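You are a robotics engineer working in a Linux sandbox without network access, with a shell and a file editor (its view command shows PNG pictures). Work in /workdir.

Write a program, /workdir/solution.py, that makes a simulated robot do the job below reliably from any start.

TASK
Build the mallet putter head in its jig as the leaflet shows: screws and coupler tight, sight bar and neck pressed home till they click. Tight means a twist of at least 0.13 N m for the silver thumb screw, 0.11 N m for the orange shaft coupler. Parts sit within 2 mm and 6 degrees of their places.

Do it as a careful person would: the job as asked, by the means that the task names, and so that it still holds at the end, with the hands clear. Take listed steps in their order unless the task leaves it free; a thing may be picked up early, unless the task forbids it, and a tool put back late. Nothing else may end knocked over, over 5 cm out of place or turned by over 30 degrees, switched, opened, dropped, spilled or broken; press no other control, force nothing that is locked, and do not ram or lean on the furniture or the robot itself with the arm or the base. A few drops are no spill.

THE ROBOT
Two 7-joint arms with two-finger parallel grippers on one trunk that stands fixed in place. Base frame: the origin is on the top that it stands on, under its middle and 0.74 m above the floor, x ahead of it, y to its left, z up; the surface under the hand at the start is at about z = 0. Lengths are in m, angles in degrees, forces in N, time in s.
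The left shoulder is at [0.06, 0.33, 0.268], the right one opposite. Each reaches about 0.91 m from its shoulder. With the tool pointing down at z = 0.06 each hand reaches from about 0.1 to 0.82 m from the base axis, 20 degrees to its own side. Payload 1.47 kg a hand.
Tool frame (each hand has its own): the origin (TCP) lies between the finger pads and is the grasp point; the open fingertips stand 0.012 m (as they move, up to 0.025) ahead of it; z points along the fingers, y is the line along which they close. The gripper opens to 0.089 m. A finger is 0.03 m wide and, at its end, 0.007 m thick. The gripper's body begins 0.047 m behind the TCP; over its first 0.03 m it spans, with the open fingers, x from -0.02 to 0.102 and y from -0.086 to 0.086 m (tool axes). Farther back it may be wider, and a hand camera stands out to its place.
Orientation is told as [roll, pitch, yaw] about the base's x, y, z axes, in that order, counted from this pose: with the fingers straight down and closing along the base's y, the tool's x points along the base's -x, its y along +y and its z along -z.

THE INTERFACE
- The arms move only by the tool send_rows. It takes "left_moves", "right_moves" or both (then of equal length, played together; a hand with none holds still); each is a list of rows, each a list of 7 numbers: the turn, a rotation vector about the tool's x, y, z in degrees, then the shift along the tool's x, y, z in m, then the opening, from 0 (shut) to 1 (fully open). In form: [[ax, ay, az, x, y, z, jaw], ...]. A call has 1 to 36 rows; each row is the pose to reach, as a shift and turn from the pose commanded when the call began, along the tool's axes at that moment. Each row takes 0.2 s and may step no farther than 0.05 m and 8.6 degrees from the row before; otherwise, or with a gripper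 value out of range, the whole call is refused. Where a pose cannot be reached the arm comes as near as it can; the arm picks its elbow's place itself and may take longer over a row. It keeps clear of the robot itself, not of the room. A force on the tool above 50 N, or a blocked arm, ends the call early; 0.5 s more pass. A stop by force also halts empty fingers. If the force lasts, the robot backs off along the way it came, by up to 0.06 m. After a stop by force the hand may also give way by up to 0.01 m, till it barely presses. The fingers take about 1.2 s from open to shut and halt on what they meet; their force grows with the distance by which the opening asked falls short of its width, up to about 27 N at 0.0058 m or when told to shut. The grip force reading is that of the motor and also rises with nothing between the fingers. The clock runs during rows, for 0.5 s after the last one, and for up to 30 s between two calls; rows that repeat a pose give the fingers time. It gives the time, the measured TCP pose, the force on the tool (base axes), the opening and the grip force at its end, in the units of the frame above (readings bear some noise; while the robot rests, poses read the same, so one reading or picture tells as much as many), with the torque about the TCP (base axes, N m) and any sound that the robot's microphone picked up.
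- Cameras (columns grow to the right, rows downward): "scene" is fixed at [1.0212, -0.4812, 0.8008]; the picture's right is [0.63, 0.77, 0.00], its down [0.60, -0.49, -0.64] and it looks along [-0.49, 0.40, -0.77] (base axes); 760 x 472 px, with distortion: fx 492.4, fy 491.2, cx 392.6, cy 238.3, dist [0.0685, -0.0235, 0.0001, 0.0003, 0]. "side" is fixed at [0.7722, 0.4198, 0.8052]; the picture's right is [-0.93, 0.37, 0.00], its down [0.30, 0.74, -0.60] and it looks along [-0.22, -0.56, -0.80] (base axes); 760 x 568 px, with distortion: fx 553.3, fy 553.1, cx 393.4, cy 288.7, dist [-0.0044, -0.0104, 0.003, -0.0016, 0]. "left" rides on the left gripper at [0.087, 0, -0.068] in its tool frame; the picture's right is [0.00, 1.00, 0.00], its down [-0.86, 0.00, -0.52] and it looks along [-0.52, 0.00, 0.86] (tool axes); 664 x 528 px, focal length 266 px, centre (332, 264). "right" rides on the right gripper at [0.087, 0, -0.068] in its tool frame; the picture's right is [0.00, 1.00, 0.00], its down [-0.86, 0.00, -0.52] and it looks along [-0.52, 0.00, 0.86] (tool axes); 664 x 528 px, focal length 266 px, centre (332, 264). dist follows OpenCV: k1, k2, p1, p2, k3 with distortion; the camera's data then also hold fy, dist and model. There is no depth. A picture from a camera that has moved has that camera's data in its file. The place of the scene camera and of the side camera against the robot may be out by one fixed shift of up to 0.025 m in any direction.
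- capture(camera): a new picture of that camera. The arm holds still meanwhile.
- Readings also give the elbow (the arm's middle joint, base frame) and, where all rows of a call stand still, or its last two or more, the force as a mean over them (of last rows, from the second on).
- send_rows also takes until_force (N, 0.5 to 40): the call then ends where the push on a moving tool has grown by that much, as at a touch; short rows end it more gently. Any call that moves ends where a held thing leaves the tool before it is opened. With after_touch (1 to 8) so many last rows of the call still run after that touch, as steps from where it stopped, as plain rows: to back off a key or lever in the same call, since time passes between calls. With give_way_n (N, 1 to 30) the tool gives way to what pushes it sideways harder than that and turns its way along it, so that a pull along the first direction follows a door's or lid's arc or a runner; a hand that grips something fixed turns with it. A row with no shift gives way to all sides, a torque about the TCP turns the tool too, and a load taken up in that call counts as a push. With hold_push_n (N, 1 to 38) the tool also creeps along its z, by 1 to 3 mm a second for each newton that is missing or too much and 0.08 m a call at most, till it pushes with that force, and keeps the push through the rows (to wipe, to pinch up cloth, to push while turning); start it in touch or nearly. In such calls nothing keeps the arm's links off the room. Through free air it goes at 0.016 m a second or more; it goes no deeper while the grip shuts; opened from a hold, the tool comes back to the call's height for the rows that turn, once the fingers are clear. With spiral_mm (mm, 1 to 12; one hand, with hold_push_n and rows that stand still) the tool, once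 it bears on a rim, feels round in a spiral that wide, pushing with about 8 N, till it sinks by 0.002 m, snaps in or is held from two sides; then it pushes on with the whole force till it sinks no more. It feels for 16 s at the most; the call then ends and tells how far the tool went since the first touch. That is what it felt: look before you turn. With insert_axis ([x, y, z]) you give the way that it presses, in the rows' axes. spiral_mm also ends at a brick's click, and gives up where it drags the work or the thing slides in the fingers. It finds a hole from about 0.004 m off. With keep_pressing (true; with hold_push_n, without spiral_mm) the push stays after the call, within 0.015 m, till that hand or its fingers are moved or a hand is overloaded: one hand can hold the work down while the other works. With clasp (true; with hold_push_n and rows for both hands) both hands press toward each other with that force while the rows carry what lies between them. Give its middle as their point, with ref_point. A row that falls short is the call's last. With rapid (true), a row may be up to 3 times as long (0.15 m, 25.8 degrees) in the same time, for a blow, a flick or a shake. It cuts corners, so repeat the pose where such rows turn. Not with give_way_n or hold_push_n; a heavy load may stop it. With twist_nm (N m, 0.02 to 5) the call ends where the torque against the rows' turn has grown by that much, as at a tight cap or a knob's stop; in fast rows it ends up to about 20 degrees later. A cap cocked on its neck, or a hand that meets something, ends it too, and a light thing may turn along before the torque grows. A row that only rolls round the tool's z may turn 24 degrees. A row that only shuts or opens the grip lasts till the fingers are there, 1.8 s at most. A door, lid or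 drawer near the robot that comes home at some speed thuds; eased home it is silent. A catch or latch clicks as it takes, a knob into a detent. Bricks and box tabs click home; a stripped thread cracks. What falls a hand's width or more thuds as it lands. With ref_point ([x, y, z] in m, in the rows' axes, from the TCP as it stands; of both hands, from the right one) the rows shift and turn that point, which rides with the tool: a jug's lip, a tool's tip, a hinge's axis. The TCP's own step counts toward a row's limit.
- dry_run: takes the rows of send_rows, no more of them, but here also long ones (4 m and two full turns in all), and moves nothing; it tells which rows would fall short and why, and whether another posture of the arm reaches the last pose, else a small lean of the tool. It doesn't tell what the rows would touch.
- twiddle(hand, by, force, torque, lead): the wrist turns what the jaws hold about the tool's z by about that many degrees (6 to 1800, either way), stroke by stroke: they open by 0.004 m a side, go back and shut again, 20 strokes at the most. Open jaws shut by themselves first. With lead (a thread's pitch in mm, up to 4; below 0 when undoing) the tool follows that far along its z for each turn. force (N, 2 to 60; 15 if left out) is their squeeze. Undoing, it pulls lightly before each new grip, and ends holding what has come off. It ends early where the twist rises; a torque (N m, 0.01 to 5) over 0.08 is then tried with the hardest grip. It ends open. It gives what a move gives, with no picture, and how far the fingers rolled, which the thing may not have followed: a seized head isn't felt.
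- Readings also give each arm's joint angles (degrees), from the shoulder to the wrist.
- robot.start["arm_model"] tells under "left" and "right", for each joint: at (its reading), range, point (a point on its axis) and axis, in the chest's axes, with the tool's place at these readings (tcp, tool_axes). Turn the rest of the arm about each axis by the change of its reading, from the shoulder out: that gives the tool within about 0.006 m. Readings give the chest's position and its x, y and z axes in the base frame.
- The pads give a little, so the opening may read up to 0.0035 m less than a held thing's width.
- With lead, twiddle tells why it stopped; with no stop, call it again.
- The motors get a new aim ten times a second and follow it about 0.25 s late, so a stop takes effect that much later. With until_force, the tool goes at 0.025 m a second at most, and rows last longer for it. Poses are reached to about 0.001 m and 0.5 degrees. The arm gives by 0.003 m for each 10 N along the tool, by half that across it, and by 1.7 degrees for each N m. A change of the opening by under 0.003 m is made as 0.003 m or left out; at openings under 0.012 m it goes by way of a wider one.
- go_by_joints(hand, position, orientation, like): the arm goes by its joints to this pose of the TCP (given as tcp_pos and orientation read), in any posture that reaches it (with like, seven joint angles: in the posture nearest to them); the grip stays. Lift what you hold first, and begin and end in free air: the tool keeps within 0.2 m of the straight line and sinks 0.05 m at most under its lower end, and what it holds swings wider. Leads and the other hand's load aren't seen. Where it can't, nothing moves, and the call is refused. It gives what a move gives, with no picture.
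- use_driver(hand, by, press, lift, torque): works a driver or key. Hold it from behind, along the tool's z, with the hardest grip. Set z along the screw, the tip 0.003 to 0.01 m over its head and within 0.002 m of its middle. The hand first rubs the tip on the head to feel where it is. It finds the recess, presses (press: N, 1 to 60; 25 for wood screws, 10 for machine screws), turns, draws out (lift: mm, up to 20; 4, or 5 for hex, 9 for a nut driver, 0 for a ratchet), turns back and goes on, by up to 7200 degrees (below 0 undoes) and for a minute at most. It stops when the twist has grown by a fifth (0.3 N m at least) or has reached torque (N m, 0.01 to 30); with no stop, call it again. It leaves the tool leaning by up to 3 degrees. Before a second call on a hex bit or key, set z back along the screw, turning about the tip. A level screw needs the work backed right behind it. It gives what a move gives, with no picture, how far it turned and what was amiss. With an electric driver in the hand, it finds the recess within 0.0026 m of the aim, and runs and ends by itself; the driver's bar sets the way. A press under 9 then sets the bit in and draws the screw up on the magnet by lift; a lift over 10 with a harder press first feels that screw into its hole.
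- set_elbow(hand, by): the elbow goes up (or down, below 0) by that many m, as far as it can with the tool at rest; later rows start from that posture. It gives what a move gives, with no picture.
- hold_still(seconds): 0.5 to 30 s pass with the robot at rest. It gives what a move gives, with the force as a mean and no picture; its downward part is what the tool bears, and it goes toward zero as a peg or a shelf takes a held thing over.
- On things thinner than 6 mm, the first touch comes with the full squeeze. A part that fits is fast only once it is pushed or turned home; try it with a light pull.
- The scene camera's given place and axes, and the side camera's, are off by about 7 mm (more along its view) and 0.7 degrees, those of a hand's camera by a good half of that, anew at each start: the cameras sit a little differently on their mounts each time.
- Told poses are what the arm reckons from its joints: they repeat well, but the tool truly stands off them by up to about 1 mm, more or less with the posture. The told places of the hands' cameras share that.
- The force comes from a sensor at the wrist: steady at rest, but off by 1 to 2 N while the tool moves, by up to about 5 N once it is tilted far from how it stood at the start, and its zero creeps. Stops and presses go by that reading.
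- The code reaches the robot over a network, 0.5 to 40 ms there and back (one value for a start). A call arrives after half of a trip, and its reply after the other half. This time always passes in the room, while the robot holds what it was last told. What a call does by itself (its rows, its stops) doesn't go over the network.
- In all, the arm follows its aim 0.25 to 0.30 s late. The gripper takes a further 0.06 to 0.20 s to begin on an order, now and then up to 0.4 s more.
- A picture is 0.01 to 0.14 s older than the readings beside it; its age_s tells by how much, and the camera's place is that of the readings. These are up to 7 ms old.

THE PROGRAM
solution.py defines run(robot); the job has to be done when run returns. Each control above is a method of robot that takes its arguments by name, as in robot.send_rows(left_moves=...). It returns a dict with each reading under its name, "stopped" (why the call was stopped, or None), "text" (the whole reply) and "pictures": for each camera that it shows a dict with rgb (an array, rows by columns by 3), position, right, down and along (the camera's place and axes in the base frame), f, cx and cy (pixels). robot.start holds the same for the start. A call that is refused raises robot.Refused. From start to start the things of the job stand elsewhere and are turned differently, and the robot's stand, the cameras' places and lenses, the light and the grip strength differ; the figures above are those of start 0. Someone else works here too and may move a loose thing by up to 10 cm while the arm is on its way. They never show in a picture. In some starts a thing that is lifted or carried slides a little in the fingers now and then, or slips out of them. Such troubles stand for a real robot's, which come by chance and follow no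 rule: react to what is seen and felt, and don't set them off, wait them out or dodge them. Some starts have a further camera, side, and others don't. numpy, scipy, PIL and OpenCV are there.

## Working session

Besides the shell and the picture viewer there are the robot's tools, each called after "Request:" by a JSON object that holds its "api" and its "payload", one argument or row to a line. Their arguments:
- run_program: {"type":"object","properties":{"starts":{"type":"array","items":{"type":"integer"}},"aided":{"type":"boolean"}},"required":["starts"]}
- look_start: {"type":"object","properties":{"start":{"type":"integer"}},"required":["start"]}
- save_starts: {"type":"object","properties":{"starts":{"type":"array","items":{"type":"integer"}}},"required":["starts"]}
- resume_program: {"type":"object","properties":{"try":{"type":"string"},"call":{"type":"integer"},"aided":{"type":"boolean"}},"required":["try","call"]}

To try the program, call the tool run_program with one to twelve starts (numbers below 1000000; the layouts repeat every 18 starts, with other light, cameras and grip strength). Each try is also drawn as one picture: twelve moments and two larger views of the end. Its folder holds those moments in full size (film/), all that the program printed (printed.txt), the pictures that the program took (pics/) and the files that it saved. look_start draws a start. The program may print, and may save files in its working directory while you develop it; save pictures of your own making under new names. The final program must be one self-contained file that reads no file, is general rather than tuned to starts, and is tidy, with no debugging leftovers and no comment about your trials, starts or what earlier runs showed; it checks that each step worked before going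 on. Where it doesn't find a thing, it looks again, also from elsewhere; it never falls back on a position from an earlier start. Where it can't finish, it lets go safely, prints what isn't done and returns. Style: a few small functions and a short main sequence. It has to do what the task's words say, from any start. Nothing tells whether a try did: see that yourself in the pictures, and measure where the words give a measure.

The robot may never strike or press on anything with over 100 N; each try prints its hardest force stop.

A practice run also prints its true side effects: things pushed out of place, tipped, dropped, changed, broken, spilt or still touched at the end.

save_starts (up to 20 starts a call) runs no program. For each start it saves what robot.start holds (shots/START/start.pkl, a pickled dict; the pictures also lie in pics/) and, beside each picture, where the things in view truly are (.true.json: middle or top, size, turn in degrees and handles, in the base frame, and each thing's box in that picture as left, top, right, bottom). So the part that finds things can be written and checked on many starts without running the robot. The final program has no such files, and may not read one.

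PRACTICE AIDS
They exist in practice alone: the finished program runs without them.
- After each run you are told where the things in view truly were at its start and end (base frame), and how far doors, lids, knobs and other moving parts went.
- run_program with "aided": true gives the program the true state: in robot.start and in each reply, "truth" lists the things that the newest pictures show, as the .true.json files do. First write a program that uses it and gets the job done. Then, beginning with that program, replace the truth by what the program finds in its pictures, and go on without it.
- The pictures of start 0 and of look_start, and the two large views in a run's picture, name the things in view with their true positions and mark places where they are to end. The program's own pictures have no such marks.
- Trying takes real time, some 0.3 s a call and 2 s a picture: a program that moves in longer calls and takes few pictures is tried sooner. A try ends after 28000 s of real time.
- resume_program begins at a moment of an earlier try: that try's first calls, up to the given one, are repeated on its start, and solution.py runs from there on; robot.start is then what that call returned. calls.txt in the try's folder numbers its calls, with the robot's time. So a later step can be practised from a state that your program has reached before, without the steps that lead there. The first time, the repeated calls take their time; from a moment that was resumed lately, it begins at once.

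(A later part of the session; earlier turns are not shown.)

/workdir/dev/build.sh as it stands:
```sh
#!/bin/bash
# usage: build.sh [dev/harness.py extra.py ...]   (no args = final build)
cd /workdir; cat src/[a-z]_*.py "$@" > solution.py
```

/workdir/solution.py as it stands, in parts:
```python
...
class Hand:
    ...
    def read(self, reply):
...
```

```bash
cd /workdir; cat src/b_shape.py src/c_models.py src/c_things.py
```

```text
# --------------------------------------------------------------------------------------------------------- shapes

def disc(diameter, x=0.0, y=0.0):
    a = np.radians(np.arange(0, 360, 9))
    return np.c_[x + diameter / 2 * np.cos(a), y + diameter / 2 * np.sin(a)]


def rect(x0, x1, y0, y1):
    return np.array([(x0, y0), (x1, y0), (x1, y1), (x0, y1)], float)


def box(length, width, x=0.0, y=0.0):
    return rect(x - length / 2, x + length / 2, y - width / 2, y + width / 2)


def rounded(outline, radius):
    """An anticlockwise outline with its outer corners rounded."""
    outline, points = np.array(outline, float), []
    for a, b, c in zip(np.roll(outline, 1, 0), outline, np.roll(outline, -1, 0)):
        start = np.arctan2(*(b - a)[::-1]) - np.pi / 2
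        sweep = (np.arctan2(*(c - b)[::-1]) - np.pi / 2 - start) % (2 * np.pi)
        arc = start + np.linspace(0, sweep, 7)
        centre = b - radius / np.cos(sweep / 2) * np.array([np.cos(arc[3]), np.sin(arc[3])])
        points += list(centre + radius * np.c_[np.cos(arc), np.sin(arc)]) if sweep < np.pi else [b]
    return np.array(points)


def prism_edges(outline, z0, z1, step):
    """Samples of an upright prism's edges as rows of point, direction, two face normals and a 'smooth' flag."""
    rows, up = [], np.array([0, 0, 1.0])
    corners = np.c_[outline, np.zeros(len(outline))]
    sides = np.roll(corners, -1, 0) - corners
    normals = np.cross(unit(sides), up)
    ends = np.cumsum(norm(sides, axis=1))
    for s in np.arange(step / 2, ends[-1], step):
        k = np.searchsorted(ends, s)
        point = corners[k] + sides[k] - unit(sides[k]) * (ends[k] - s)
        rows += [[*(point + up * z), *unit(sides[k]), *normals[k], *(up * way), 0] for z, way in ((z0, -1), (z1, 1))]
    count = int((z1 - z0) / step + 0.5)
    for corner, before, after in zip(corners, np.roll(normals, 1, 0), normals):
        for z in z0 + (np.arange(count) + 0.5) * (z1 - z0) / max(count, 1):
            rows.append([*(corner + up * z), *up, *before, *after, before @ after > 0.9])
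    return np.array(rows)


def line(start, end, normal):
    """Edge samples of a line that is drawn on a flat face."""
    along = np.subtract(end, start)
    points = np.linspace(start, end, int(norm(along) / 1.5))
    return [[*point, *unit(along), *normal, *normal, 0, *normal] for point in points]


def ring(diameter, z):
    """Edge samples of a line that runs round a cylinder."""
    return [[x * diameter / 2, y * diameter / 2, z, -y, x, 0, x, y, 0, x, y, 0, 0, x, y, 0] for x, y in disc(2)]


class Shape:
    """Upright prisms (outline, z0, z1) less the cuts, with lines marked on them and bevelled edges."""
    CELL = 0.5

    def __init__(self, solids, cuts=(), marks=(), step=1.5, matched=60, bevel=0.0):
        corners = np.array([(*p, z) for outline, *zs in solids for p in outline for z in zs])
        self.low, self.high = corners.min(0), corners.max(0)
        self.centre, self.radius = (self.low + self.high) / 2, norm(self.high - self.low) / 2
        self.corners, self.matched = corners, matched
        self.cells = np.zeros(np.ceil((self.high - self.low) / self.CELL).astype(int) + 4, bool)
        for fill, prisms in ((True, solids), (False, cuts)):
            for prism in prisms:
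                self._paint(fill, *prism)
        rows = [self._real_edges(prism_edges(*prism, step)) for prism in (*solids, *cuts)]
        rows = np.vstack(rows + list(marks))
        self.points, self.along, self.face1, self.face2, self.smooth, self.out = np.split(rows, [3, 6, 9, 12, 13], 1)
        self.smooth = self.smooth[:, 0] > 0
        self.lifted = self.points + 0.5 * self.out
        self.points -= 0.7 * bevel * self.out * ((self.face1 * self.out).sum(1, keepdims=True) < 0.9)
        inner = self.cells.copy()
        for axis, way in itertools.product(range(3), (-1, 1)):
            inner &= np.roll(self.cells, way, axis)
        skin = (np.argwhere(self.cells & ~inner) - 1.5) * self.CELL + self.low
        skin = skin[np.unique(np.floor(skin / 1.5) @ [1e6, 1e3, 1], return_index=True)[1]]
        self.skin = np.vstack([skin, self.points[~self.smooth]])

    def _paint(self, fill, outline, z0, z1):
        mask = np.zeros((self.cells.shape[0] * 4, self.cells.shape[1] * 4), np.uint8)
        cv2.fillPoly(mask, [np.int32(((outline - self.low[:2]) / self.CELL + 2) * 4)[:, ::-1].copy()], 1)
        k0, k1 = (max(round((z - self.low[2]) / self.CELL) + 2, 0) for z in (z0, z1))
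        self.cells[mask[2::4, 2::4] > 0, k0:k1] = fill

    def _real_edges(self, rows):
        """Keeps the samples that lie on an edge of the whole solid, and adds the direction in which air lies."""
        point, _, a, b, smooth = np.split(rows, [3, 6, 9, 12], 1)
        ways = np.array([a + b, a - b, b - a, -a - b])
        free = ~self.holds(point + 0.8 * ways)
        out = (ways * free[..., None]).sum(0)
        real = np.where(smooth[:, 0] > 0, free[0] & ~free[3], free.sum(0) % 2 == 1)
        return np.c_[rows, np.where(smooth > 0, a, unit(out))][real]

    def holds(self, points):
        index = np.clip((points - self.low) / self.CELL + 2, 0, np.array(self.cells.shape) - 1).astype(int)
        return self.cells[index[..., 0], index[..., 1], index[..., 2]]

    def hides(self, points, eye):
        """Which of these points the solid hides from the eye, all in the shape's own frame."""
        ways = unit(eye - points)
        nearest = ((self.centre - points) * ways).sum(1)
        test = np.flatnonzero(norm(points + ways * nearest[:, None] - self.centre, axis=1) < self.radius)
        enter = np.maximum(nearest[test] - self.radius, 0)
        steps = enter[:, None] + np.linspace(0.15, 1, 20) ** 2 * min(2 * self.radius, 80)
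        hidden = np.zeros(len(points), bool)
        hidden[test] = self.holds(points[test, None] + ways[test, None] * steps[..., None]).any(1)
        return hidden

    def seen_from(self, eye):
        """The indices of the edge samples that show from a point of the shape's own frame."""
        ways = eye - self.points
        front1, front2 = (ways * self.face1).sum(1) > 0, (ways * self.face2).sum(1) > 0
        index = np.flatnonzero(np.where(self.smooth, front1 != front2, (unit(ways) * self.out).sum(1) > -0.7))
        return index[~self.hides(self.lifted[index], eye)]

    @functools.cache
    def few_seen(self, way):
        """A fixed number of the edge samples that show from this direction."""
        index = self.seen_from(self.centre + 250 * unit(np.array(way)))
        return index[np.linspace(0, len(index) - 1, self.matched).astype(int)]

# The jig's frame lies on the table under its middle, with x toward the putter's face.
TOP = 31
HEAD = [(40, -54), (40, 54), (-9.7, 54), (-46, 31.1), (-46, -31.1), (-9.7, -54)]
BLUE_POCKETS, GOLD_POCKETS = ((-31, -17), (-31, 17)), ((12, -40), (12, 40))
SCREW_HOLES, PINS = ((-13, -35), (-13, 35)), ((-40.6, 0), (31, -43))
JIG = Shape([(rounded(rect(-69.9, 69.9, -84.9, 84.9), 8), 0, 10.4), (rounded(rect(-58, 58, -69, 69), 5), 10.4, 20),
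             (rounded(HEAD, 5) * 0.997, 20, TOP), *((disc(3.6, *at), TOP, 35) for at in PINS)],
            [*((disc(17.5, *at), 14, TOP) for at in BLUE_POCKETS + GOLD_POCKETS),
             *((disc(5.6, *at), 14, TOP) for at in SCREW_HOLES), (rect(40, 60, -32, 32), 10.4, 20),
             (rect(22.55, 28.95, -29.9, 29.9), 14, TOP), (rect(31.3, 37.8, -29.9, 29.9), 14, TOP),
             (rect(37, 41, -25.1, 25.1), 14, TOP), (rect(26.3, 35.7, 37.3, 48.7), 14, TOP)], step=2,
            matched=150)

WEIGHT_BOARD = Shape([(box(169.4, 269.4), 0, 9), (box(89.5, 89.5, -20, -40), 9, 13.5),
                      *((box(55, 7.5, -32.7, y), 9, 16) for y in (42, 92)),
                      *((box(20.5, 73.5, 56.4, y), 9, 13) for y in (-45, 45))],
                     [(box(7, 60, 55.5, y), 9, 13) for y in (-45, 45)], step=2, matched=120)
NECK_BOARD = Shape([(box(149.3, 199.3), 0, 9), *((box(24, 24, x, -70), 9, 20) for x in (-30, 40)),
                    (box(28, 28, -40), 9, 24), (box(40, 6.5, 40), 9, 14),
                    *((disc(7, x, 65), 9, 21) for x in (-34.5, 41))],
                   [(box(9.4, 11.4, -40), 10, 24)], step=2, matched=120)

# A part's frame lies in its underside, with the jig's axes when the part is in its place.
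INSERT = Shape([(box(5, 58), 0, 16), (rect(2.5, 5.5, -24.4, 24.4), 0, 16)], bevel=0.2)
DAMPER = Shape([(box(5, 58), 0, 16)], bevel=0.2)
WEIGHT = Shape([(disc(15.8), 0, 16)], step=1, bevel=0.9)
CROWN = Shape([(rounded(HEAD, 5) * 0.998, 0, 3.8), (rect(-28, 16, -5.8, 5.8), 3.8, 12)],
              [(rect(22.4, 45, 33.4, 60), 0, 3.8), *((disc(6, *at), 0, 3.8) for at in SCREW_HOLES + PINS)], matched=80)
SCREW = Shape([(disc(4.5), 0, 9), (disc(9.6), 9, 18.4), (disc(19.4), 18.4, 26.5)], step=1, matched=80, bevel=0.3)
BAR = Shape([(box(50, 18), 0, 12)], [(box(45, 12.6), 0, 9)], matched=80, bevel=0.3,
            marks=[line((-22, y, 12), (22, y, 12), (0, 0, 1)) for y in (-0.9, 0.9)])
NECK = Shape([(box(8, 10), 0, 13), (box(11.5, 13.4), 13, 38), (rect(-5.75, 18.4, -6.7, 6.7), 38, 46),
              (disc(14.6, 12), 46, 50.6), (disc(8.6, 12), 50.6, 69), (disc(7.9, 12), 69, 79)], step=1, matched=80)
FERRULE = Shape([(disc(14.6), 0, 18)], [(disc(9.8), 0, 18)], step=1, bevel=0.3,
                marks=[ring(14.6, z) for z in (3.6, 14.4)])
COUPLER = Shape([(disc(19), 0, 17.7), (disc(14.2), 17.7, 33.7)], [(disc(8.6), 22, 33.7)], step=1, matched=80, bevel=0.3)

# The open fingers as their own camera sees them, in the tool's frame turned about its x.
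FINGERS = Shape([(rounded(rect(-half, half, back, tip), 2.5), *sorted((side * y0, side * y1))) for side in (-1, 1)
                 for half, back, tip, y0, y1 in ((14.6, -26.5, 10.1, 44.75, 46.7), (16, -6.9, 10.4, 46.7, 51.4))],
                step=0.7)
OPEN = 88.7
MOUNT = placed(spin(y=-31.15) @ spin(z=90), (87, 0, -68))


def fingertip(opening):
    """How far the fingertips stand ahead of the TCP."""
    return np.sqrt(55 ** 2 - (opening / 2 - 9) ** 2) - 29.7


@functools.cache
def gripper_boxes(opening, shut=OPEN):
    """The gripper as boxes in the tool's frame: fingers on their way to shut, links, body, wrist and camera."""
    y, inner, tip = opening / 2, min(opening, shut) / 2, fingertip(min(opening, shut))
    finger = [[(-15.5, inner, tip - 18), (15.5, y + 7, tip)], [(-15.5, inner, tip - 40), (15.5, y + 9, tip - 18)],
              [(-17, y + 3, tip - 58), (17, y + 22, tip - 36)], [(-12, y, -80), (12, 0.45 * y + 66, tip - 54)]]
    mirrored = [[(x0, -y1, z0), (x1, -y0, z1)] for (x0, y0, z0), (x1, y1, z1) in finger]
    body = [[(-26, -52, -80), (26, 52, -47)], [(-58, -52, -160), (60, 52, -76)], [(-55, -55, -300), (55, 55, -150)],
            [(55, -22, -112), (112, 22, -56)]]
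    return np.array(finger + mirrored + body, float)



# --------------------------------------------------------------------------------------------------------- things

# A look is the middle and the spread of log(red / green), log(green / blue) and log(brightness) against the table's,
# and the quality of fit that counts as a find for that material.
Look = collections.namedtuple('Look', 'colour spread enough')
BLUE, GOLD = Look((-0.7, -0.6, -0.7), (0.4, 0.4, 1.5), 0.55), Look((0.22, 0.9, -0.5), (0.25, 0.4, 1.5), 0.55)
RED, ORANGE = Look((0.83, 0.12, -0.8), (0.35, 0.2, 1.5), 0.55), Look((0.75, 0.62, -0.6), (0.3, 0.3, 1.5), 0.47)
GREEN, BLACK = Look((-0.5, 0.27, -1), (0.3, 0.25, 1.5), 0.47), Look((0.03, 0.1, -1.3), (0.2, 0.4, 0.6), 0.47)
WHITE, SILVER = Look((0, 0, 0.3), (0.12, 0.13, 0.6), 0.57), Look((0, 0.02, -0.2), (0.12, 0.15, 0.8), 0.55)
SHINY = Look((0.04, 0.07, -0.25), (0.14, 0.18, 0.8), 0.42)
WOOD, GREY = Look((0.12, 0.21, 0), (0.1, 0.09, 1), 0.44), Look((0.05, 0.08, -0.8), (0.12, 0.17, 0.4), 0.38)
ROLLS = [spin(z=a) for a in range(0, 360, 15)]
ROLLS_AND_FLIPS = ROLLS + [roll @ spin(y=180) for roll in ROLLS]


def leaning(rests, axis, leans=(0, 15)):
    return [pose(turn=axis * lean) @ rest for lean in leans for rest in rests]


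ANY_REST = leaning([spin(y=a) for a in range(0, 360, 30)], X, (0, 20, -20))


class Thing:
    """Something on the table. T is its pose, or None while that is not known; 'near' is where to look for it first."""
    holds = ()

    def __init__(self, name, shape, look, rests=(AS_IS,)):
        self.name, self.shape, self.look, self.rests, self.T, self.near = name, shape, look, rests, None, None

    @property
    def skin(self):
        return moved(self.T, self.shape.skin)

    @property
    def centre(self):
        return moved(self.T, self.shape.centre)

    def lose(self, near):
        self.T, self.near = None, near

    def nearness(self, places):
        """1 where a lost thing is expected, falling toward 0 far from there."""
        if self.T is not None or self.near is None:
            return 1
        return 1 / (1 + (np.maximum(norm(places[..., :2] - self.near[:2], axis=-1) - 120, 0) / 70) ** 3)


class Part(Thing):
    """A loose thing that goes to a seat on its base.

    A hold is (closing axis, width, point between the pads); only the first one lets a hand put the part in.
    The part meets the rim of its seat at the height 'rim' above it and slides down to the height 'catch'. From there
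    it is pressed till it clicks, or turned to a torque if it has one. Then it is 'home'.
    """

    def __init__(self, name, shape, look, rests, symmetries, holds, base, seat, rim, catch=0.0, torque=0.0):
        super().__init__(name, shape, look, rests)
        self.symmetries = [pose(shape.centre) @ turn @ pose(-shape.centre) for turn in symmetries]
        self.holds, self.base, self.offset, self.rim, self.catch, self.torque = holds, base, seat, rim, catch, torque
        self.home = self.jammed = False

    @property
    def seat(self):
        return self.base.T @ pose(self.offset)

    @property
    def height(self):
        """How far the part stands above its place; infinite unless it has entered its seat."""
        if self.T is None:
            return np.inf
        x, y, z = moved(inv(self.seat), self.centre) - self.shape.centre
        askew = min(norm(turn_of(inv(self.seat) @ self.T @ symmetry)) for symmetry in self.symmetries)
        return z if np.hypot(x, y) < 3 and askew < 13 and z < max(self.rim - 2, self.catch + 2) else np.inf


def make_things():
    """The jig, the two boards, and the parts in the leaflet's order."""
    jig = Thing('jig', JIG, SILVER)
    round_rests, half_turn = (AS_IS, spin(y=90)), (AS_IS, spin(z=180))
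    insert = Part('face insert', INSERT, WHITE, leaning((*round_rests, spin(y=-90)), X, (0, 15, -15)), [AS_IS],
                  [(X, 8, (1.5, 0, 13)), (Y, 58, (0, 0, 8))], jig, (34.55, 0, 15), 16)
    damper = Part('damper', DAMPER, RED, leaning(round_rests, X), half_turn,
                  [(X, 5, (0, 0, 13)), (Y, 58, (0, 0, 8))], jig, (25.75, 0, 15), 16)
    weights = [Part(name, WEIGHT, look, round_rests, ROLLS_AND_FLIPS, [(Y, 16, (0, 0, 13)), (Z, 16, (0, 0, 8))],
                    jig, (*at, 15), 16)
               for name, look, pockets in (('blue weight', BLUE, BLUE_POCKETS), ('gold weight', GOLD, GOLD_POCKETS))
               for at in pockets]
    crown = Part('crown', CROWN, GREEN, [AS_IS] + [inv(roll) @ spin(x=11) @ roll for roll in ROLLS[::3]], [AS_IS],
                 [(Y, 12, (-4, 0, 10))], jig, (0, 0, TOP), 4)
    screws = [Part('thumb screw', SCREW, SHINY, [spin(y=a) for a in (0, 67, 97, 180)], ROLLS,
                   [(Y, 19.4, (0, 0, 22.3)), (Y, 9.6, (0, 0, 12)), (Z, 26.5, (0, 0, 13.2))],
                   jig, (*at, 26), 9, 5.5, 0.13)
              for at in SCREW_HOLES]
    bar = Part('sight bar', BAR, WHITE, leaning((AS_IS, spin(x=90), spin(x=180)), Y), half_turn,
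               [(Y, 18, (0, 0, 8)), (X, 50, (0, 0, 6))], crown, (-6, 0, 4), 8, 2)
    neck = Part('neck', NECK, GREY, (AS_IS, spin(x=90), spin(x=-90)), [AS_IS],
                [(Y, 13.6, (-3, 0, 39)), (X, 11.5, (0, 0, 20))], jig, (31, 43, 18.3), 13, 2)
    ferrule = Part('ferrule', FERRULE, BLACK, round_rests, ROLLS_AND_FLIPS,
                   [(Y, 14.6, (0, 0, 14)), (Z, 18, (0, 0, 9))], neck, (12, 0, 50.6), 28.4)
    coupler = Part('coupler', COUPLER, ORANGE, [spin(y=a) for a in (0, 73, 90, 105, 180)], ROLLS,
                   [(Y, 19, (0, 0, 15)), (Y, 19, (0, 0, 4)), (Y, 14.2, (0, 0, 26)), (Z, 33.7, (0, 0, 16.8))],
                   neck, (12, 0, 68.6), 10.4, 5.5, 0.11)
    return [jig, Thing('weight board', WEIGHT_BOARD, WOOD), Thing('neck board', NECK_BOARD, WOOD),
            insert, damper, *weights, crown, *screws, bar, neck, ferrule, coupler]
```

```bash
cd /workdir; cat src/d_vision.py src/f_find.py
```

```text
# --------------------------------------------------------------------------------------------------------- seeing

FAINT = 160
TABLE = np.stack(np.meshgrid(np.arange(320, 740, 4), np.arange(-660, 660, 4), (7, 16, 24, 50), indexing='ij'), -1)


class Picture:
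    """A hand camera's picture, with the tool's pose and the grippers that may stand in the way."""

    def __init__(self, data, tool, mount, grippers=(), white=170):
        self.tool, self.mount, self.grippers, self.white = tool, mount, grippers, white
        self.f, self.centre = data['f'], np.array([data['cx'], data['cy']]) - 0.5
        rgb = cv2.GaussianBlur(data['rgb'].astype(np.float32), (0, 0), 0.7)
        self.rgb, self.size = rgb.astype(np.uint8), np.array(rgb.shape[1::-1])
        tone = rgb / (0.5 * cv2.GaussianBlur(rgb.mean(2), (0, 0), 3)[..., None] + 60)
        self.gx, self.gy = (cv2.Sobel(tone, cv2.CV_32F, *way, scale=1000).astype(np.int16) for way in ((1, 0), (0, 1)))
        self.noise = float(np.median(norm(self.gx[:300:2, ::2], axis=2)))

    @property
    def camera(self):
        return self.tool @ self.mount

    def pixels(self, points):
        """Where points of the camera's frame show."""
        return points[..., :2] / np.maximum(points[..., 2:], 1) * self.f + self.centre

    def covers(self, points):
        """Which points of the base frame lie in the picture with no gripper in front of them."""
        pixels = self.pixels(moved(inv(self.camera), points))
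        seen = ((pixels > 3) & (pixels < self.size - 4)).all(1)
        for tool, boxes in self.grippers:
            seen &= ~boxes_hide(boxes, moved(inv(tool), points), moved(inv(tool), self.camera[:3, 3]))
        return seen

    def colours(self, points):
        """The colours at points of the base frame, given in shape (rows, columns, 3)."""
        return sample(self.rgb, self.pixels(moved(inv(self.camera), points))).astype(np.float32)

    def relative_to(self, T):
        """The same picture with T in place of the base frame."""
        picture = copy.copy(self)
        picture.tool, picture.grippers = inv(T) @ self.tool, [(inv(T) @ tool, boxes) for tool, boxes in self.grippers]
        return picture

    def outline(self, shape, in_camera, others=()):
        """The shape's visible edge samples: their indices, pixels and normals in the picture."""
        index = shape.seen_from(inv(in_camera)[:3, 3])
        world = moved(self.camera @ in_camera, shape.lifted[index])
        keep = self.covers(world)
        for other, T in others:
            keep &= ~other.hides(moved(inv(T), world), moved(inv(T), self.camera[:3, 3]))
        index = index[keep]
        points = moved(in_camera, shape.points[index])
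        pixels = self.pixels(points)
        along = self.pixels(points + shape.along[index] @ in_camera[:3, :3].T) - pixels
        keep = norm(along, axis=1) * points[:, 2] / self.f > 0.3
        return index[keep], pixels[keep], unit(along[keep]) @ [[0, 1], [-1, 0]]

    def edge_maps(self):
        """For each of eight directions, how near a clear edge across it lies to each pixel (0 to 255)."""
        gx, gy = self.gx.astype(np.float32), self.gy.astype(np.float32)
        xx, yy, xy = (np.einsum('ijk,ijk->ij', a, b) for a, b in ((gx, gx), (gy, gy), (gx, gy)))
        strength = np.maximum(np.sqrt(xx + yy) - 2 * self.noise, 0)
        direction = np.round(np.arctan2(2 * xy, xx - yy) * 4 / np.pi).astype(int) % 8
        clear = 255 * strength / (strength + 2 * FAINT)
        maps = [cv2.dilate(clear * (direction == k), np.ones((3, 3))) for k in range(8)]
        maps = [np.maximum(maps[k], 0.7 * np.maximum(maps[k - 1], maps[k - 7])) for k in range(8)]
        return np.uint8([np.maximum(cv2.blur(m, (3, 3)) - 0.5 * cv2.blur(m, (21, 21)), 0) for m in maps])

    def table(self):
        """The pixels of the grid of points over the table, and which of them show."""
        seen = np.array([self.covers(row) for row in TABLE.reshape(len(TABLE), -1, 3)])
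        points = moved(inv(self.camera), TABLE.reshape(*seen.shape, 3))
        return self.pixels(points).astype(np.float32), seen & (norm(points, axis=2) < 1.7 * self.camera[2, 3])

    def table_colour(self):
        colours = sample(self.rgb, self.table[0])[self.table[1]].astype(float)
        warmth = (colours[:, 0] - colours[:, 2]) / (colours.sum(1) + 1)
        return np.median(colours[warmth < np.median(warmth)], 0)

    def likeness(self, look, rgb):
        """How well these pixels of the picture agree with the colour of a look (0 to 1)."""
        mix = np.float32([[1, 0, 1 / 3], [-1, 1, 1 / 3], [0, -1, 1 / 3]])
        off = (np.log(rgb / np.float32(self.white) + 0.08) @ mix - np.float32(look.colour)) / np.float32(look.spread)
        return np.exp(-np.einsum('ijk,ijk->ij', off, off))

    def explain(self, thing):
        """Takes the edges of a thing that has been found out of the search for the others."""
        _, pixels, normals = self.outline(thing.shape, inv(self.camera) @ thing.T)
        directions = np.round(np.arctan2(normals[:, 1], normals[:, 0]) * 8 / np.pi)
        for k, edges in enumerate(self.edge_maps):
            columns, rows = np.int32(np.round(pixels[(directions - k + 2) % 8 < 5])).T
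            mask = np.zeros_like(edges)
            mask[rows, columns] = 1
            edges[cv2.dilate(mask, np.ones((5, 5))) > 0] //= 3

    def edge_strength(self, pixels, normals):
        """How sharply the colour changes across the given normals, at pixels of shape (samples, offsets, 2)."""
        gx, gy = (sample(g, pixels) for g in (self.gx, self.gy))
        nx, ny = normals[:, None, None, 0], normals[:, None, None, 1]
        across, along = norm(gx * nx + gy * ny, axis=2), norm(gy * nx - gx * ny, axis=2)
        return np.maximum(across - along - self.noise, 0)

    def match(self, shape, poses, offsets):
        """A quick score of the shape's edges for each of the poses (rows), shifted by each offset (columns)."""
        T = inv(self.camera) @ poses
        R, at = T[:, :3, :3], T[:, None, :3, 3]
        index = np.array([shape.few_seen(tuple(way)) for way in np.round(4 * unit((-at @ R)[:, 0] - shape.centre))])
        points = shape.points[index] @ R.transpose(0, 2, 1) + at
        pixels = self.pixels(points)
        along = self.pixels(points + shape.along[index] @ R.transpose(0, 2, 1)) - pixels
        direction = np.round(np.arctan2(along[..., 1], along[..., 0]) * 8 / np.pi + 4).astype(int) % 8
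        middle = points.mean((0, 1))
        shifts = self.pixels(middle + offsets @ self.camera[:3, :3]) - self.pixels(middle)
        width, height = self.size
        shown = ((pixels > 0) & (pixels < self.size - 1)).all(2)
        cells = np.intp(np.round(pixels) @ [1, width] + direction * width * height)
        steps = np.intp(np.round(shifts) @ [1, width])
        sums = [self.edge_maps.take(row[keep, None] + steps, mode='clip').sum(0, dtype=np.int32)
                for row, keep in zip(cells, shown)]
        return np.array(sums) / (255 * shape.matched)

    def nearest_edges(self, pixels, normals, reach):
        """For each sample, how far along its normal the best edge lies and how clear it is (0 to 1)."""
        offsets = np.arange(-reach - 1, reach + 1.1, 0.5)
        strength = self.edge_strength(pixels[:, None] + normals[:, None] * offsets[:, None], normals)
        before, middle, after = strength[:, :-2], strength[:, 1:-1], strength[:, 2:]
        clear = middle / (middle + FAINT) * ((middle >= before) & (middle > after))
        best = np.arange(len(pixels)), np.argmax(clear * np.exp(-(offsets[1:-1] / reach) ** 2), 1)
        fine = (before[best] - after[best]) / (2 * (before + after - 2 * middle)[best] - 1e-9)
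        return offsets[1:-1][best[1]] + 0.5 * np.clip(fine, -1, 1), clear[best]


def sample(image, pixels):
    pixels = pixels.astype(np.float32)
    return cv2.remap(image, pixels[..., 0], pixels[..., 1], cv2.INTER_LINEAR)


def boxes_hide(boxes, points, eye):
    """Which points lie behind one of the boxes (rows of low and high corner), seen from the eye."""
    ways = (eye - points)[:, None] + 1e-9
    a, b = (boxes[:, 0] - points[:, None]) / ways, (boxes[:, 1] - points[:, None]) / ways
    enter, leave = np.minimum(a, b).max(2), np.maximum(a, b).min(2)
    return ((enter < leave) & (leave > 0.02) & (leave < 0.9)).any(1)


def adjust(sights, spread, reaches=(6, 4, 3, 2, 1.5, 1.5)):
    """Fits parameters, each zero give or take its spread, so that shapes' edges fall on the pictures' edges.

    sights(x) lists (picture, shape, the shape's pose in the camera's frame, the things that may hide it).
    Returns the parameters and the share of the edges that was found, for each sight.
    """
    spread = np.array(spread, float)
    x, nudge = np.zeros(len(spread)), np.eye(len(spread)) * 0.01
    for reach in reaches:
        nudged = [sights(x + d) for d in nudge]
        slopes, misses, weights = [], [], []
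        for k, (picture, shape, T, others) in enumerate(sights(x)):
            index, pixels, normals = picture.outline(shape, T, others)
            miss, clear = picture.nearest_edges(pixels, normals, reach) if len(index) else (np.zeros(0),) * 2
            ends = np.array([picture.pixels(moved(s[k][2], shape.points[index])) for s in nudged])
            slopes.append(((ends - pixels) * normals).sum(2).T * 100)
            misses.append(miss)
            weights.append(clear)
        J, miss, clear = np.vstack(slopes), np.concatenate(misses), np.concatenate(weights)
        step = np.zeros(len(x))
        for scale in (1, 0.5, 0.3, 0.3):
            weight = clear / (1 + ((miss - J @ step) / (scale * reach)) ** 2) ** 2 / reach ** 2
            step = np.linalg.solve(J.T * weight @ J + np.diag(spread ** -2), J.T * weight @ miss - x / spread ** 2)
        x = x + step
    found = [clear * np.exp(-((miss - J @ step) / 0.9) ** 2) for J, miss, clear in zip(slopes, misses, weights)]
    return x, found


# -------------------------------------------------------------------------------------------------------- finding

def grid(*axes):
    return np.stack(np.meshgrid(*axes, indexing='ij'), -1).reshape(-1, len(axes))


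def span(half, step):
    return np.arange(-(half // step), half // step + 1) * step


def nudged(T, centre, x):
    """The pose shifted by x[:3] and turned by x[3:] about a point of its own, along the base's axes."""
    turn = pose(turn=x[3:6]) @ T
    return placed(turn, moved(T, centre) + x[:3] - turn[:3, :3] @ centre)


def refine(shape, T, pictures, others=(), spread=(3, 3, 3, 8, 8, 8), reaches=(6, 4, 3, 2, 1.5)):
    """The pose near T at which the shape fits the pictures best, and how well each of its edge samples is found."""
    views = [(p, inv(p.camera)) for p in pictures]
    x, found = adjust(lambda x: [(p, shape, C @ U, others) for U in [nudged(T, shape.centre, x)] for p, C in views],
                      spread, reaches)
    return nudged(T, shape.centre, x), np.concatenate(found)


def share(found):
    return found.sum() / (len(found) + 10)


def inside(things, points):
    return np.any([points[..., 2] < -1] + [k.shape.holds(moved(inv(k.T), points)) for k in things], 0)


def guesses(shape, rest, at, offsets, pictures, known):
    """The two best (score, pose) of a shape that rests in this way with its lowest point at an offset from at."""
    rest = placed(rest, -rest[:3, :3] @ shape.centre)
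    height = -moved(rest, shape.corners)[:, 2].min()
    rest[2, 3] += height
    poses = np.array([pose(at, (0, 0, yaw)) @ rest for yaw in np.arange(0, 360, max(170 / shape.radius, 2))])
    scores = np.mean([p.match(shape, poses, offsets) for p in pictures], 0)
    scores[:, inside(known, offsets + at + (0, 0, 0.7 * height))] = 0
    best = scores.max(1)
    peaks = np.flatnonzero((best >= np.roll(best, 1)) & (best >= np.roll(best, -1)))
    return [(best[k], pose(offsets[scores[k].argmax()]) @ poses[k]) for k in peaks[np.argsort(-best[peaks])][:2]]


def nearest_views(pictures, at, radius):
    around = np.array([*at[:2], 15.0]) + grid([-1, 1], [-1, 1], [0]) * radius / 2
    pictures = [p for p in pictures if p.covers(around).sum() > 2]
    return sorted(pictures, key=lambda p: norm(p.camera[:3, 3] - around.mean(0)))[:4]


def plausible(thing, T, pictures, known):
    """About 1 if the thing at this pose has its colour in the pictures and is not sunk into anything, else less."""
    skin = moved(T, thing.shape.skin[::len(thing.shape.skin) // 200 + 1])
    inner = 0.7 * skin + 0.3 * moved(T, thing.shape.centre)
    colour = np.mean([p.likeness(thing.look, p.colours(inner[None])) for p in pictures])
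    sunk = inside(known, skin[:, None] + 3 * np.array([X, Y, Z, -X, -Y, -Z])).all(1).mean()
    return 1.2 * colour ** 0.4 * np.exp(-12 * sunk) * (1 - inside(known, inner).mean())


def fit(thing, T, pictures, known, **options):
    """Refines a thing's pose T. Returns (score, pose); a score of 1 counts as a find."""
    T, found = refine(thing.shape, T, pictures, [(k.shape, k.T) for k in known], **options)
    edges = found.sum() / (0.7 * len(found) + 0.1 * len(pictures) * (~thing.shape.smooth).sum())
    return edges * plausible(thing, T, pictures, known) / thing.look.enough, T


def locate(thing, places, pictures, known, tries):
    """The best (score, pose) of a thing that lies near one of the places, on the table or on the known things."""
    shape, starts = thing.shape, []
    ground = np.vstack([np.zeros(3)] + [k.skin for k in known])
    around = span(8, 2) if shape.radius < 20 else span(12, 2) if shape.radius < 90 else span(36, 3)
    for at in places:
        views = nearest_views(pictures, at, shape.radius)
        top = ground[norm(ground[:, :2] - at[:2], axis=1) < 15, 2].max(initial=0) if thing.holds else 0
        offsets = grid(around, around, np.arange(0, min(top, 36) + 3, 4.5))
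        for rest in thing.rests if len(views) > 1 else ():
            starts += [(score * plausible(thing, T, views, known), T, views)
                       for score, T in guesses(shape, rest, (*at[:2], 0), offsets, views, known)]
    fits = [fit(thing, T, views, known, reaches=(6, 6, 4, 4, 3, 2, 1.5))
            for _, T, views in sorted(starts, key=first, reverse=True)[:tries]]
    return max(((score * (0.85 + 0.15 * thing.nearness(T[:3, 3])), T) for score, T in fits), key=first,
               default=(0, None))


def spots(thing, pictures, known):
    """The likeliest places of a thing: with its colour and unexplained edges in all pictures, and not far off."""
    votes = views = 0
    for p in pictures:
        vote = p.likeness(thing.look, p.rgb)
        if norm(thing.look.colour[:2]) < 0.2:
            vote *= cv2.GaussianBlur(cv2.subtract(p.edge_maps.max(0), 20), (0, 0), 1.5) / 100
        pixels, seen = p.table
        votes, views = votes + seen * np.log(sample(cv2.GaussianBlur(vote, (0, 0), 3), pixels) + 0.05), views + seen
    votes = np.exp((votes - 3) / (views + 1)).reshape(TABLE.shape[:3]) - 0.05
    votes[inside(known, TABLE)] = 0
    votes = cv2.GaussianBlur(votes.max(2), (0, 0), thing.shape.radius / 14, borderType=cv2.BORDER_CONSTANT)
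    places = TABLE[:, :, 0]
    votes *= thing.nearness(places)
    while votes.max() > 0.003:
        at = places.reshape(-1, 3)[votes.argmax(), :2]
        votes[norm(places[..., :2] - at, axis=2) < max(18, thing.shape.radius / 2.5 - 10)] = 0
        yield at


def find(thing, pictures, known):
    """The best (score, pose) of a thing anywhere in the pictures."""
    places, best = spots(thing, pictures, known), (0, None)
    for count in (3, 5, 8, 12, 12):
        if best[0] < 1.15:
            best = max(best, locate(thing, itertools.islice(places, count), pictures, known, 6), key=first)
    if best[0]:
        best = max(best, locate(thing, [moved(best[1], thing.shape.centre)], pictures, known, 12), key=first)
    return best


def cut_corners(T, picture):
    """How much is missing from the two corners at the lower edge of a strip that lies flat with the pose T."""
    insets = (-1.5, -1.5), (2.5, 2.5), (0.45, 2.5), (2.5, 0.45), (0.45, 0.45)
    corners = moved(T, np.array([[(2.5 * np.sign(T[2, 0]), end * (29 - y), z) for y, z in insets] for end in (-1, 1)]))
    for points in corners:
        if picture.covers(points).all():
            outside, within, *edge = picture.colours(points[None])[0]
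            a, b, corner = np.clip((edge - outside) @ (within - outside) / (norm(within - outside) ** 2 + 100), 0, 1)
            yield a * b - corner


def seam_depth(T, picture):
    """How dark the groove is that runs along the underside of the insert, if that has the pose T."""
    points = grid(2.5 + span(1.7, 0.2), span(20, 2), [0]).reshape(-1, 21, 3)
    shade = np.log(picture.colours(moved(T, points)).mean((1, 2)) + 1)
    return (np.minimum(np.maximum.accumulate(shade), np.maximum.accumulate(shade[::-1])[::-1]) - shade).max()


def right_way_up(shape, T, pictures):
    """Of the two poses that fit a strip's outline, the one with its lower edge where the bevel is."""
    upper, lower = sorted((T, T @ pose((0, 0, 16), (180, 0, 0))), key=lambda U: -U[2, 2])
    if upper[2, 2] < 0.7:
        return max(upper, lower, key=lambda U: np.mean([0, *(c for p in pictures for c in cut_corners(U, p))]))
    return lower if shape is INSERT and np.median([seam_depth(lower, p) for p in pictures]) > 0.033 else upper


def in_fingers(part, T, views):
    """The best (score, pose) of a held part that may have slid from the pose T, all in the tool's frame."""
    fits = []
    for x, z, tilt in grid((0, 3, -3), (0, 3, 6), (0, 15, -15)):
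        start = nudged(T, part.shape.centre, np.array([x, 0, z, 0, tilt, 0]))
        score, U = fit(part, start, views, [], spread=(1.5, 1, 2, 1.5, 4, 1.5))
        fits.append((score * (0.82 if x or z or tilt else 1), U))
    return max(fits, key=first)


def calibrate_by_fingers(picture):
    """The camera's true place on its hand, from the open fingers in one of its pictures."""
    picture.grippers, grippers = (), picture.grippers
    best = []
    for depth in span(16, 4):
        T = picture.tool @ pose(depth * MOUNT[:3, 2]) @ spin(x=90)
        offsets = grid(span(14, 1), span(14, 1), [0]) @ picture.camera[:3, :3].T
        scores = picture.match(FINGERS, T[None], offsets)[0]
        best.append((scores.max(), pose(offsets[scores.argmax()]) @ T))
    fits = [refine(FINGERS, T, [picture], spread=(3, 3, 3, 0.3, 0.3, 0.3))
            for _, T in sorted(best, key=lambda b: -b[0])[:3]]
    T, found = max(fits, key=lambda fit: share(fit[1]))
    picture.grippers = grippers
    return share(found), spin(x=90) @ inv(T) @ picture.camera


def calibrate_by_jig(mount, T, pictures):
    """Improves the camera's place on its hand, and the jig's pose T on the table, with pictures from all round."""
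    T, bare = levelled(placed(T, (*T[:2, 3], 0))), [copy.copy(p) for p in pictures[::3]]
    for picture in bare:
        picture.grippers = ()

    def sights(x):
        in_camera, jig = inv(mount @ pose(x[:3], x[3:6])), T @ pose(x[6:9], x[9:])
        return ([(p, JIG, in_camera @ inv(p.tool) @ jig, ()) for p in pictures]
                + [(p, FINGERS, in_camera @ spin(x=90), ()) for p in bare])

    x, _ = adjust(sights, (1, 1, 1, 0.3, 0.3, 0.3, 3, 3, 0.1, 0.02, 0.02, 1))
    return mount @ pose(x[:3], x[3:6]), T @ pose(x[6:9], x[9:])
```

```bash
cd /workdir; cat src/g_grip.py; cat dev/lg.sh; dev/build.sh dev/harness.py; python3 -c "import ast;ast.parse(open('/workdir/solution.py').read())"; wc solution.py
```

```text
# ------------------------------------------------------------------------------------------------ choosing a grip

# A grip's tool is the tool's pose in the part's frame; with a final grip the part can be put into its place.
Grip = collections.namedtuple('Grip', 'cost tool width opening final')
CORNERS = grid([0, 1], [0, 1], [0, 1])
BOX_EDGES = np.array([p for p in grid(*[np.linspace(0, 1, 9)] * 3) if (p % 1 == 0).sum() > 1])


def gap(boxes, tool, points):
    """How near the points come to the boxes of a gripper, up to 4 mm."""
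    local = moved(inv(tool), points)
    local = local[(local[:, 2] < -42) | ((abs(local[:, 0]) < 21) & (local[:, 2] < 29))][:, None]
    off = np.maximum(np.maximum(boxes[:, 0] - local, local - boxes[:, 1]), 0)
    return np.sqrt(np.einsum('ijk,ijk->ij', off, off).min(initial=16))


def edge_points(boxes):
    return (boxes[:, :1] + BOX_EDGES * (boxes[:, 1:] - boxes[:, :1])).reshape(-1, 3)


def lowest(boxes, tool):
    return moved(tool, boxes[:, CORNERS, [0, 1, 2]])[..., 2].min()


def room(boxes, tool, points, floor=0.0):
    """How near a gripper comes to the points and to the table."""
    low = lowest(boxes, tool)
    return min(low - floor + 0.5, gap(boxes, tool, points[points[:, 2] > low - 4])) if low > floor else 0


def surroundings(things, at):
    """The points of the things that a gripper at this place might touch."""
    points = np.vstack([np.zeros((0, 3))] + [thing.skin for thing in things])
    return points[(points[:, 2] > 1) & (norm(points[:, :2] - at[:2], axis=1) < 40 + 2 * points[:, 2])]


def awkward(hand, tool):
    """A cost for an arm's pose; the camera is to keep away from the leaflet behind the work."""
    return (abs(wrap(lean_and_yaw(tool)[1] - 180)) / 110) ** 4 if hand.can_reach(tool) else np.inf


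def down_of(axis):
    """The direction in a part's frame from which the tilt of fingers that close along this axis is counted."""
    return -X if axis[2] else -Z


@functools.cache
def grips(part, hold, tilt):
    """The grips on one of a part's holds with the fingers tilted by so much from the part's own 'down'."""
    axis, width, point = part.holds[hold]
    z, found = pose(turn=axis * tilt)[:3, :3] @ down_of(axis), []
    for flip, aside, depth in grid((1, -1), (0, 5, -5, 9, -9, 11, -11, 12.5, -12.5, 14, -14), (4.5, 3, 1.5, 0, -1.5)):
        tool = np.eye(4)
        tool[:3, :3] = np.c_[np.cross(axis * flip, z), axis * flip, z]
        tool[:3, 3] = point + tool[:3, :3] @ (aside, 0, depth - fingertip(width))
        skin = moved(inv(tool), part.shape.skin)
        if gap(gripper_boxes(width), AS_IS, skin[abs(skin[:, 1]) > width / 2 + 0.3]) > 0.8:
            final = hold == 0 and depth > 0 and (tilt == aside == 0 if part.torque else abs(tilt) < 30)
            slant = (tilt / 8) ** 2 if final else 3 + (((tilt + 45) % 90 - 45) / 18) ** 2
            cost = (aside / 7) ** 2 + (4.5 - depth) ** 2 / 2 + slant
            found += [Grip(cost + (8 - play) / 3, tool, width, max(width + play, 12.5), final) for play in (8, 5)]
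    return sorted(found, key=first)


def options(part):
    """(cost, the part's pose up to its symmetry, grip) for all grips from about above, the best first."""
    found = []
    for symmetry, (hold, (axis, _, _)) in itertools.product(part.symmetries, enumerate(part.holds)):
        T = part.T @ symmetry
        steepest = np.degrees(np.arctan2(-T[2, :3] @ np.cross(axis, down_of(axis)), -T[2, :3] @ down_of(axis)))
        for tilt in range(-174, 181, 6):
            lean = np.degrees(np.arccos(np.cos(np.radians(tilt - steepest)) * norm(np.cross(T[2, :3], axis)) * 0.9999))
            if lean < 32 and (tilt == 0 if axis[2] else tilt % 12 == 0 or (tilt + 6) % 90 < 13):
                found += [(grip.cost + (lean / 15) ** 2, T, grip) for grip in grips(part, hold, tilt)]
    return sorted(found, key=first)


@functools.cache
def second_grip(part, tool, width):
    """The cost of passing a part on, and the other hand's (symmetry, final grip), if there is one."""
    best, tool, giver = (np.inf, None), np.reshape(tool, (4, 4)), gripper_boxes(width + 8, width)
    takers = [grip for grip in grips(part, 0, 0) if grip.final and grip.cost < 3.1 and grip.opening > grip.width + 7]
    taker = gripper_boxes(takers[0].opening, takers[0].width)
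    giver_edges, taker_edges = edge_points(giver), edge_points(taker)
    for grip, symmetry in itertools.product(takers, [s for s in part.symmetries if abs(s[0, 0]) > 0.99]):
        between = inv(tool) @ symmetry @ grip.tool
        cost = grip.cost + 1 + between[2, 0] + 30 * max(between[2, 2], 0)
        if cost < best[0] and gap(giver, inv(between), taker_edges[:len(BOX_EDGES)]) > 0.9:
            space = min(gap(giver, inv(between), taker_edges), gap(taker, between, giver_edges))
            if space > 0.9:
                best = min(best, (cost + 2 * max(2 - space, 0), (symmetry, grip)), key=first)
    return best


def choose_grip(hand, part, things):
    """The best (cost, part's pose, grip, other hand's grip if it has to be turned over) for a part where it lies."""
    points, floor = surroundings(things, part.centre), min(part.skin[:, 2].min() - 0.25, 0)
    beside = points[points[:, 2] > part.skin[:, 2].min() + 3] - part.centre
    best, aside = (np.inf, None, None, None), 7 if norm(beside[:, :2], axis=1).min(initial=99) < 45 else 25
    for cost, T, grip in options(part):
        if cost > best[0]:
            break
        space = room(gripper_boxes(grip.opening, grip.width), T @ grip.tool, points, floor)
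        cost += 2 * max(3 - space, 0) ** 2 + awkward(hand, T @ grip.tool) if space > 0.9 else np.inf
        if cost < best[0]:
            passing, second = (0, None) if grip.final else second_grip(part, tuple(grip.tool.flat), grip.width)
            best = min(best, (cost + passing, T, grip, second), (cost + aside, T, grip, None), key=first)
    return best
#!/bin/bash
# lg.sh run from to : compact log between call numbers
awk -v a=$2 -v b=$3 '{n=$1; gsub(/[\[\]]/,"",n); if(n+0>=a && n+0<=b) print}' /workdir/runs/$1/log.txt | sed -E 's/send_rows //; s/ j=\[[^]]*\]//; s/; the commanded pose.*//; s/STOPPED=.*//; s/ +/ /g; s/\(right hand\)|\(left hand\)//; s/.force.: 15, .lead.: 0.8//; s/the force on the tool changed by as much as was asked/FORCE/; s/0+2\}/}/' | cut -c1-${4:-230}
 1492  9478 77299 solution.py
```

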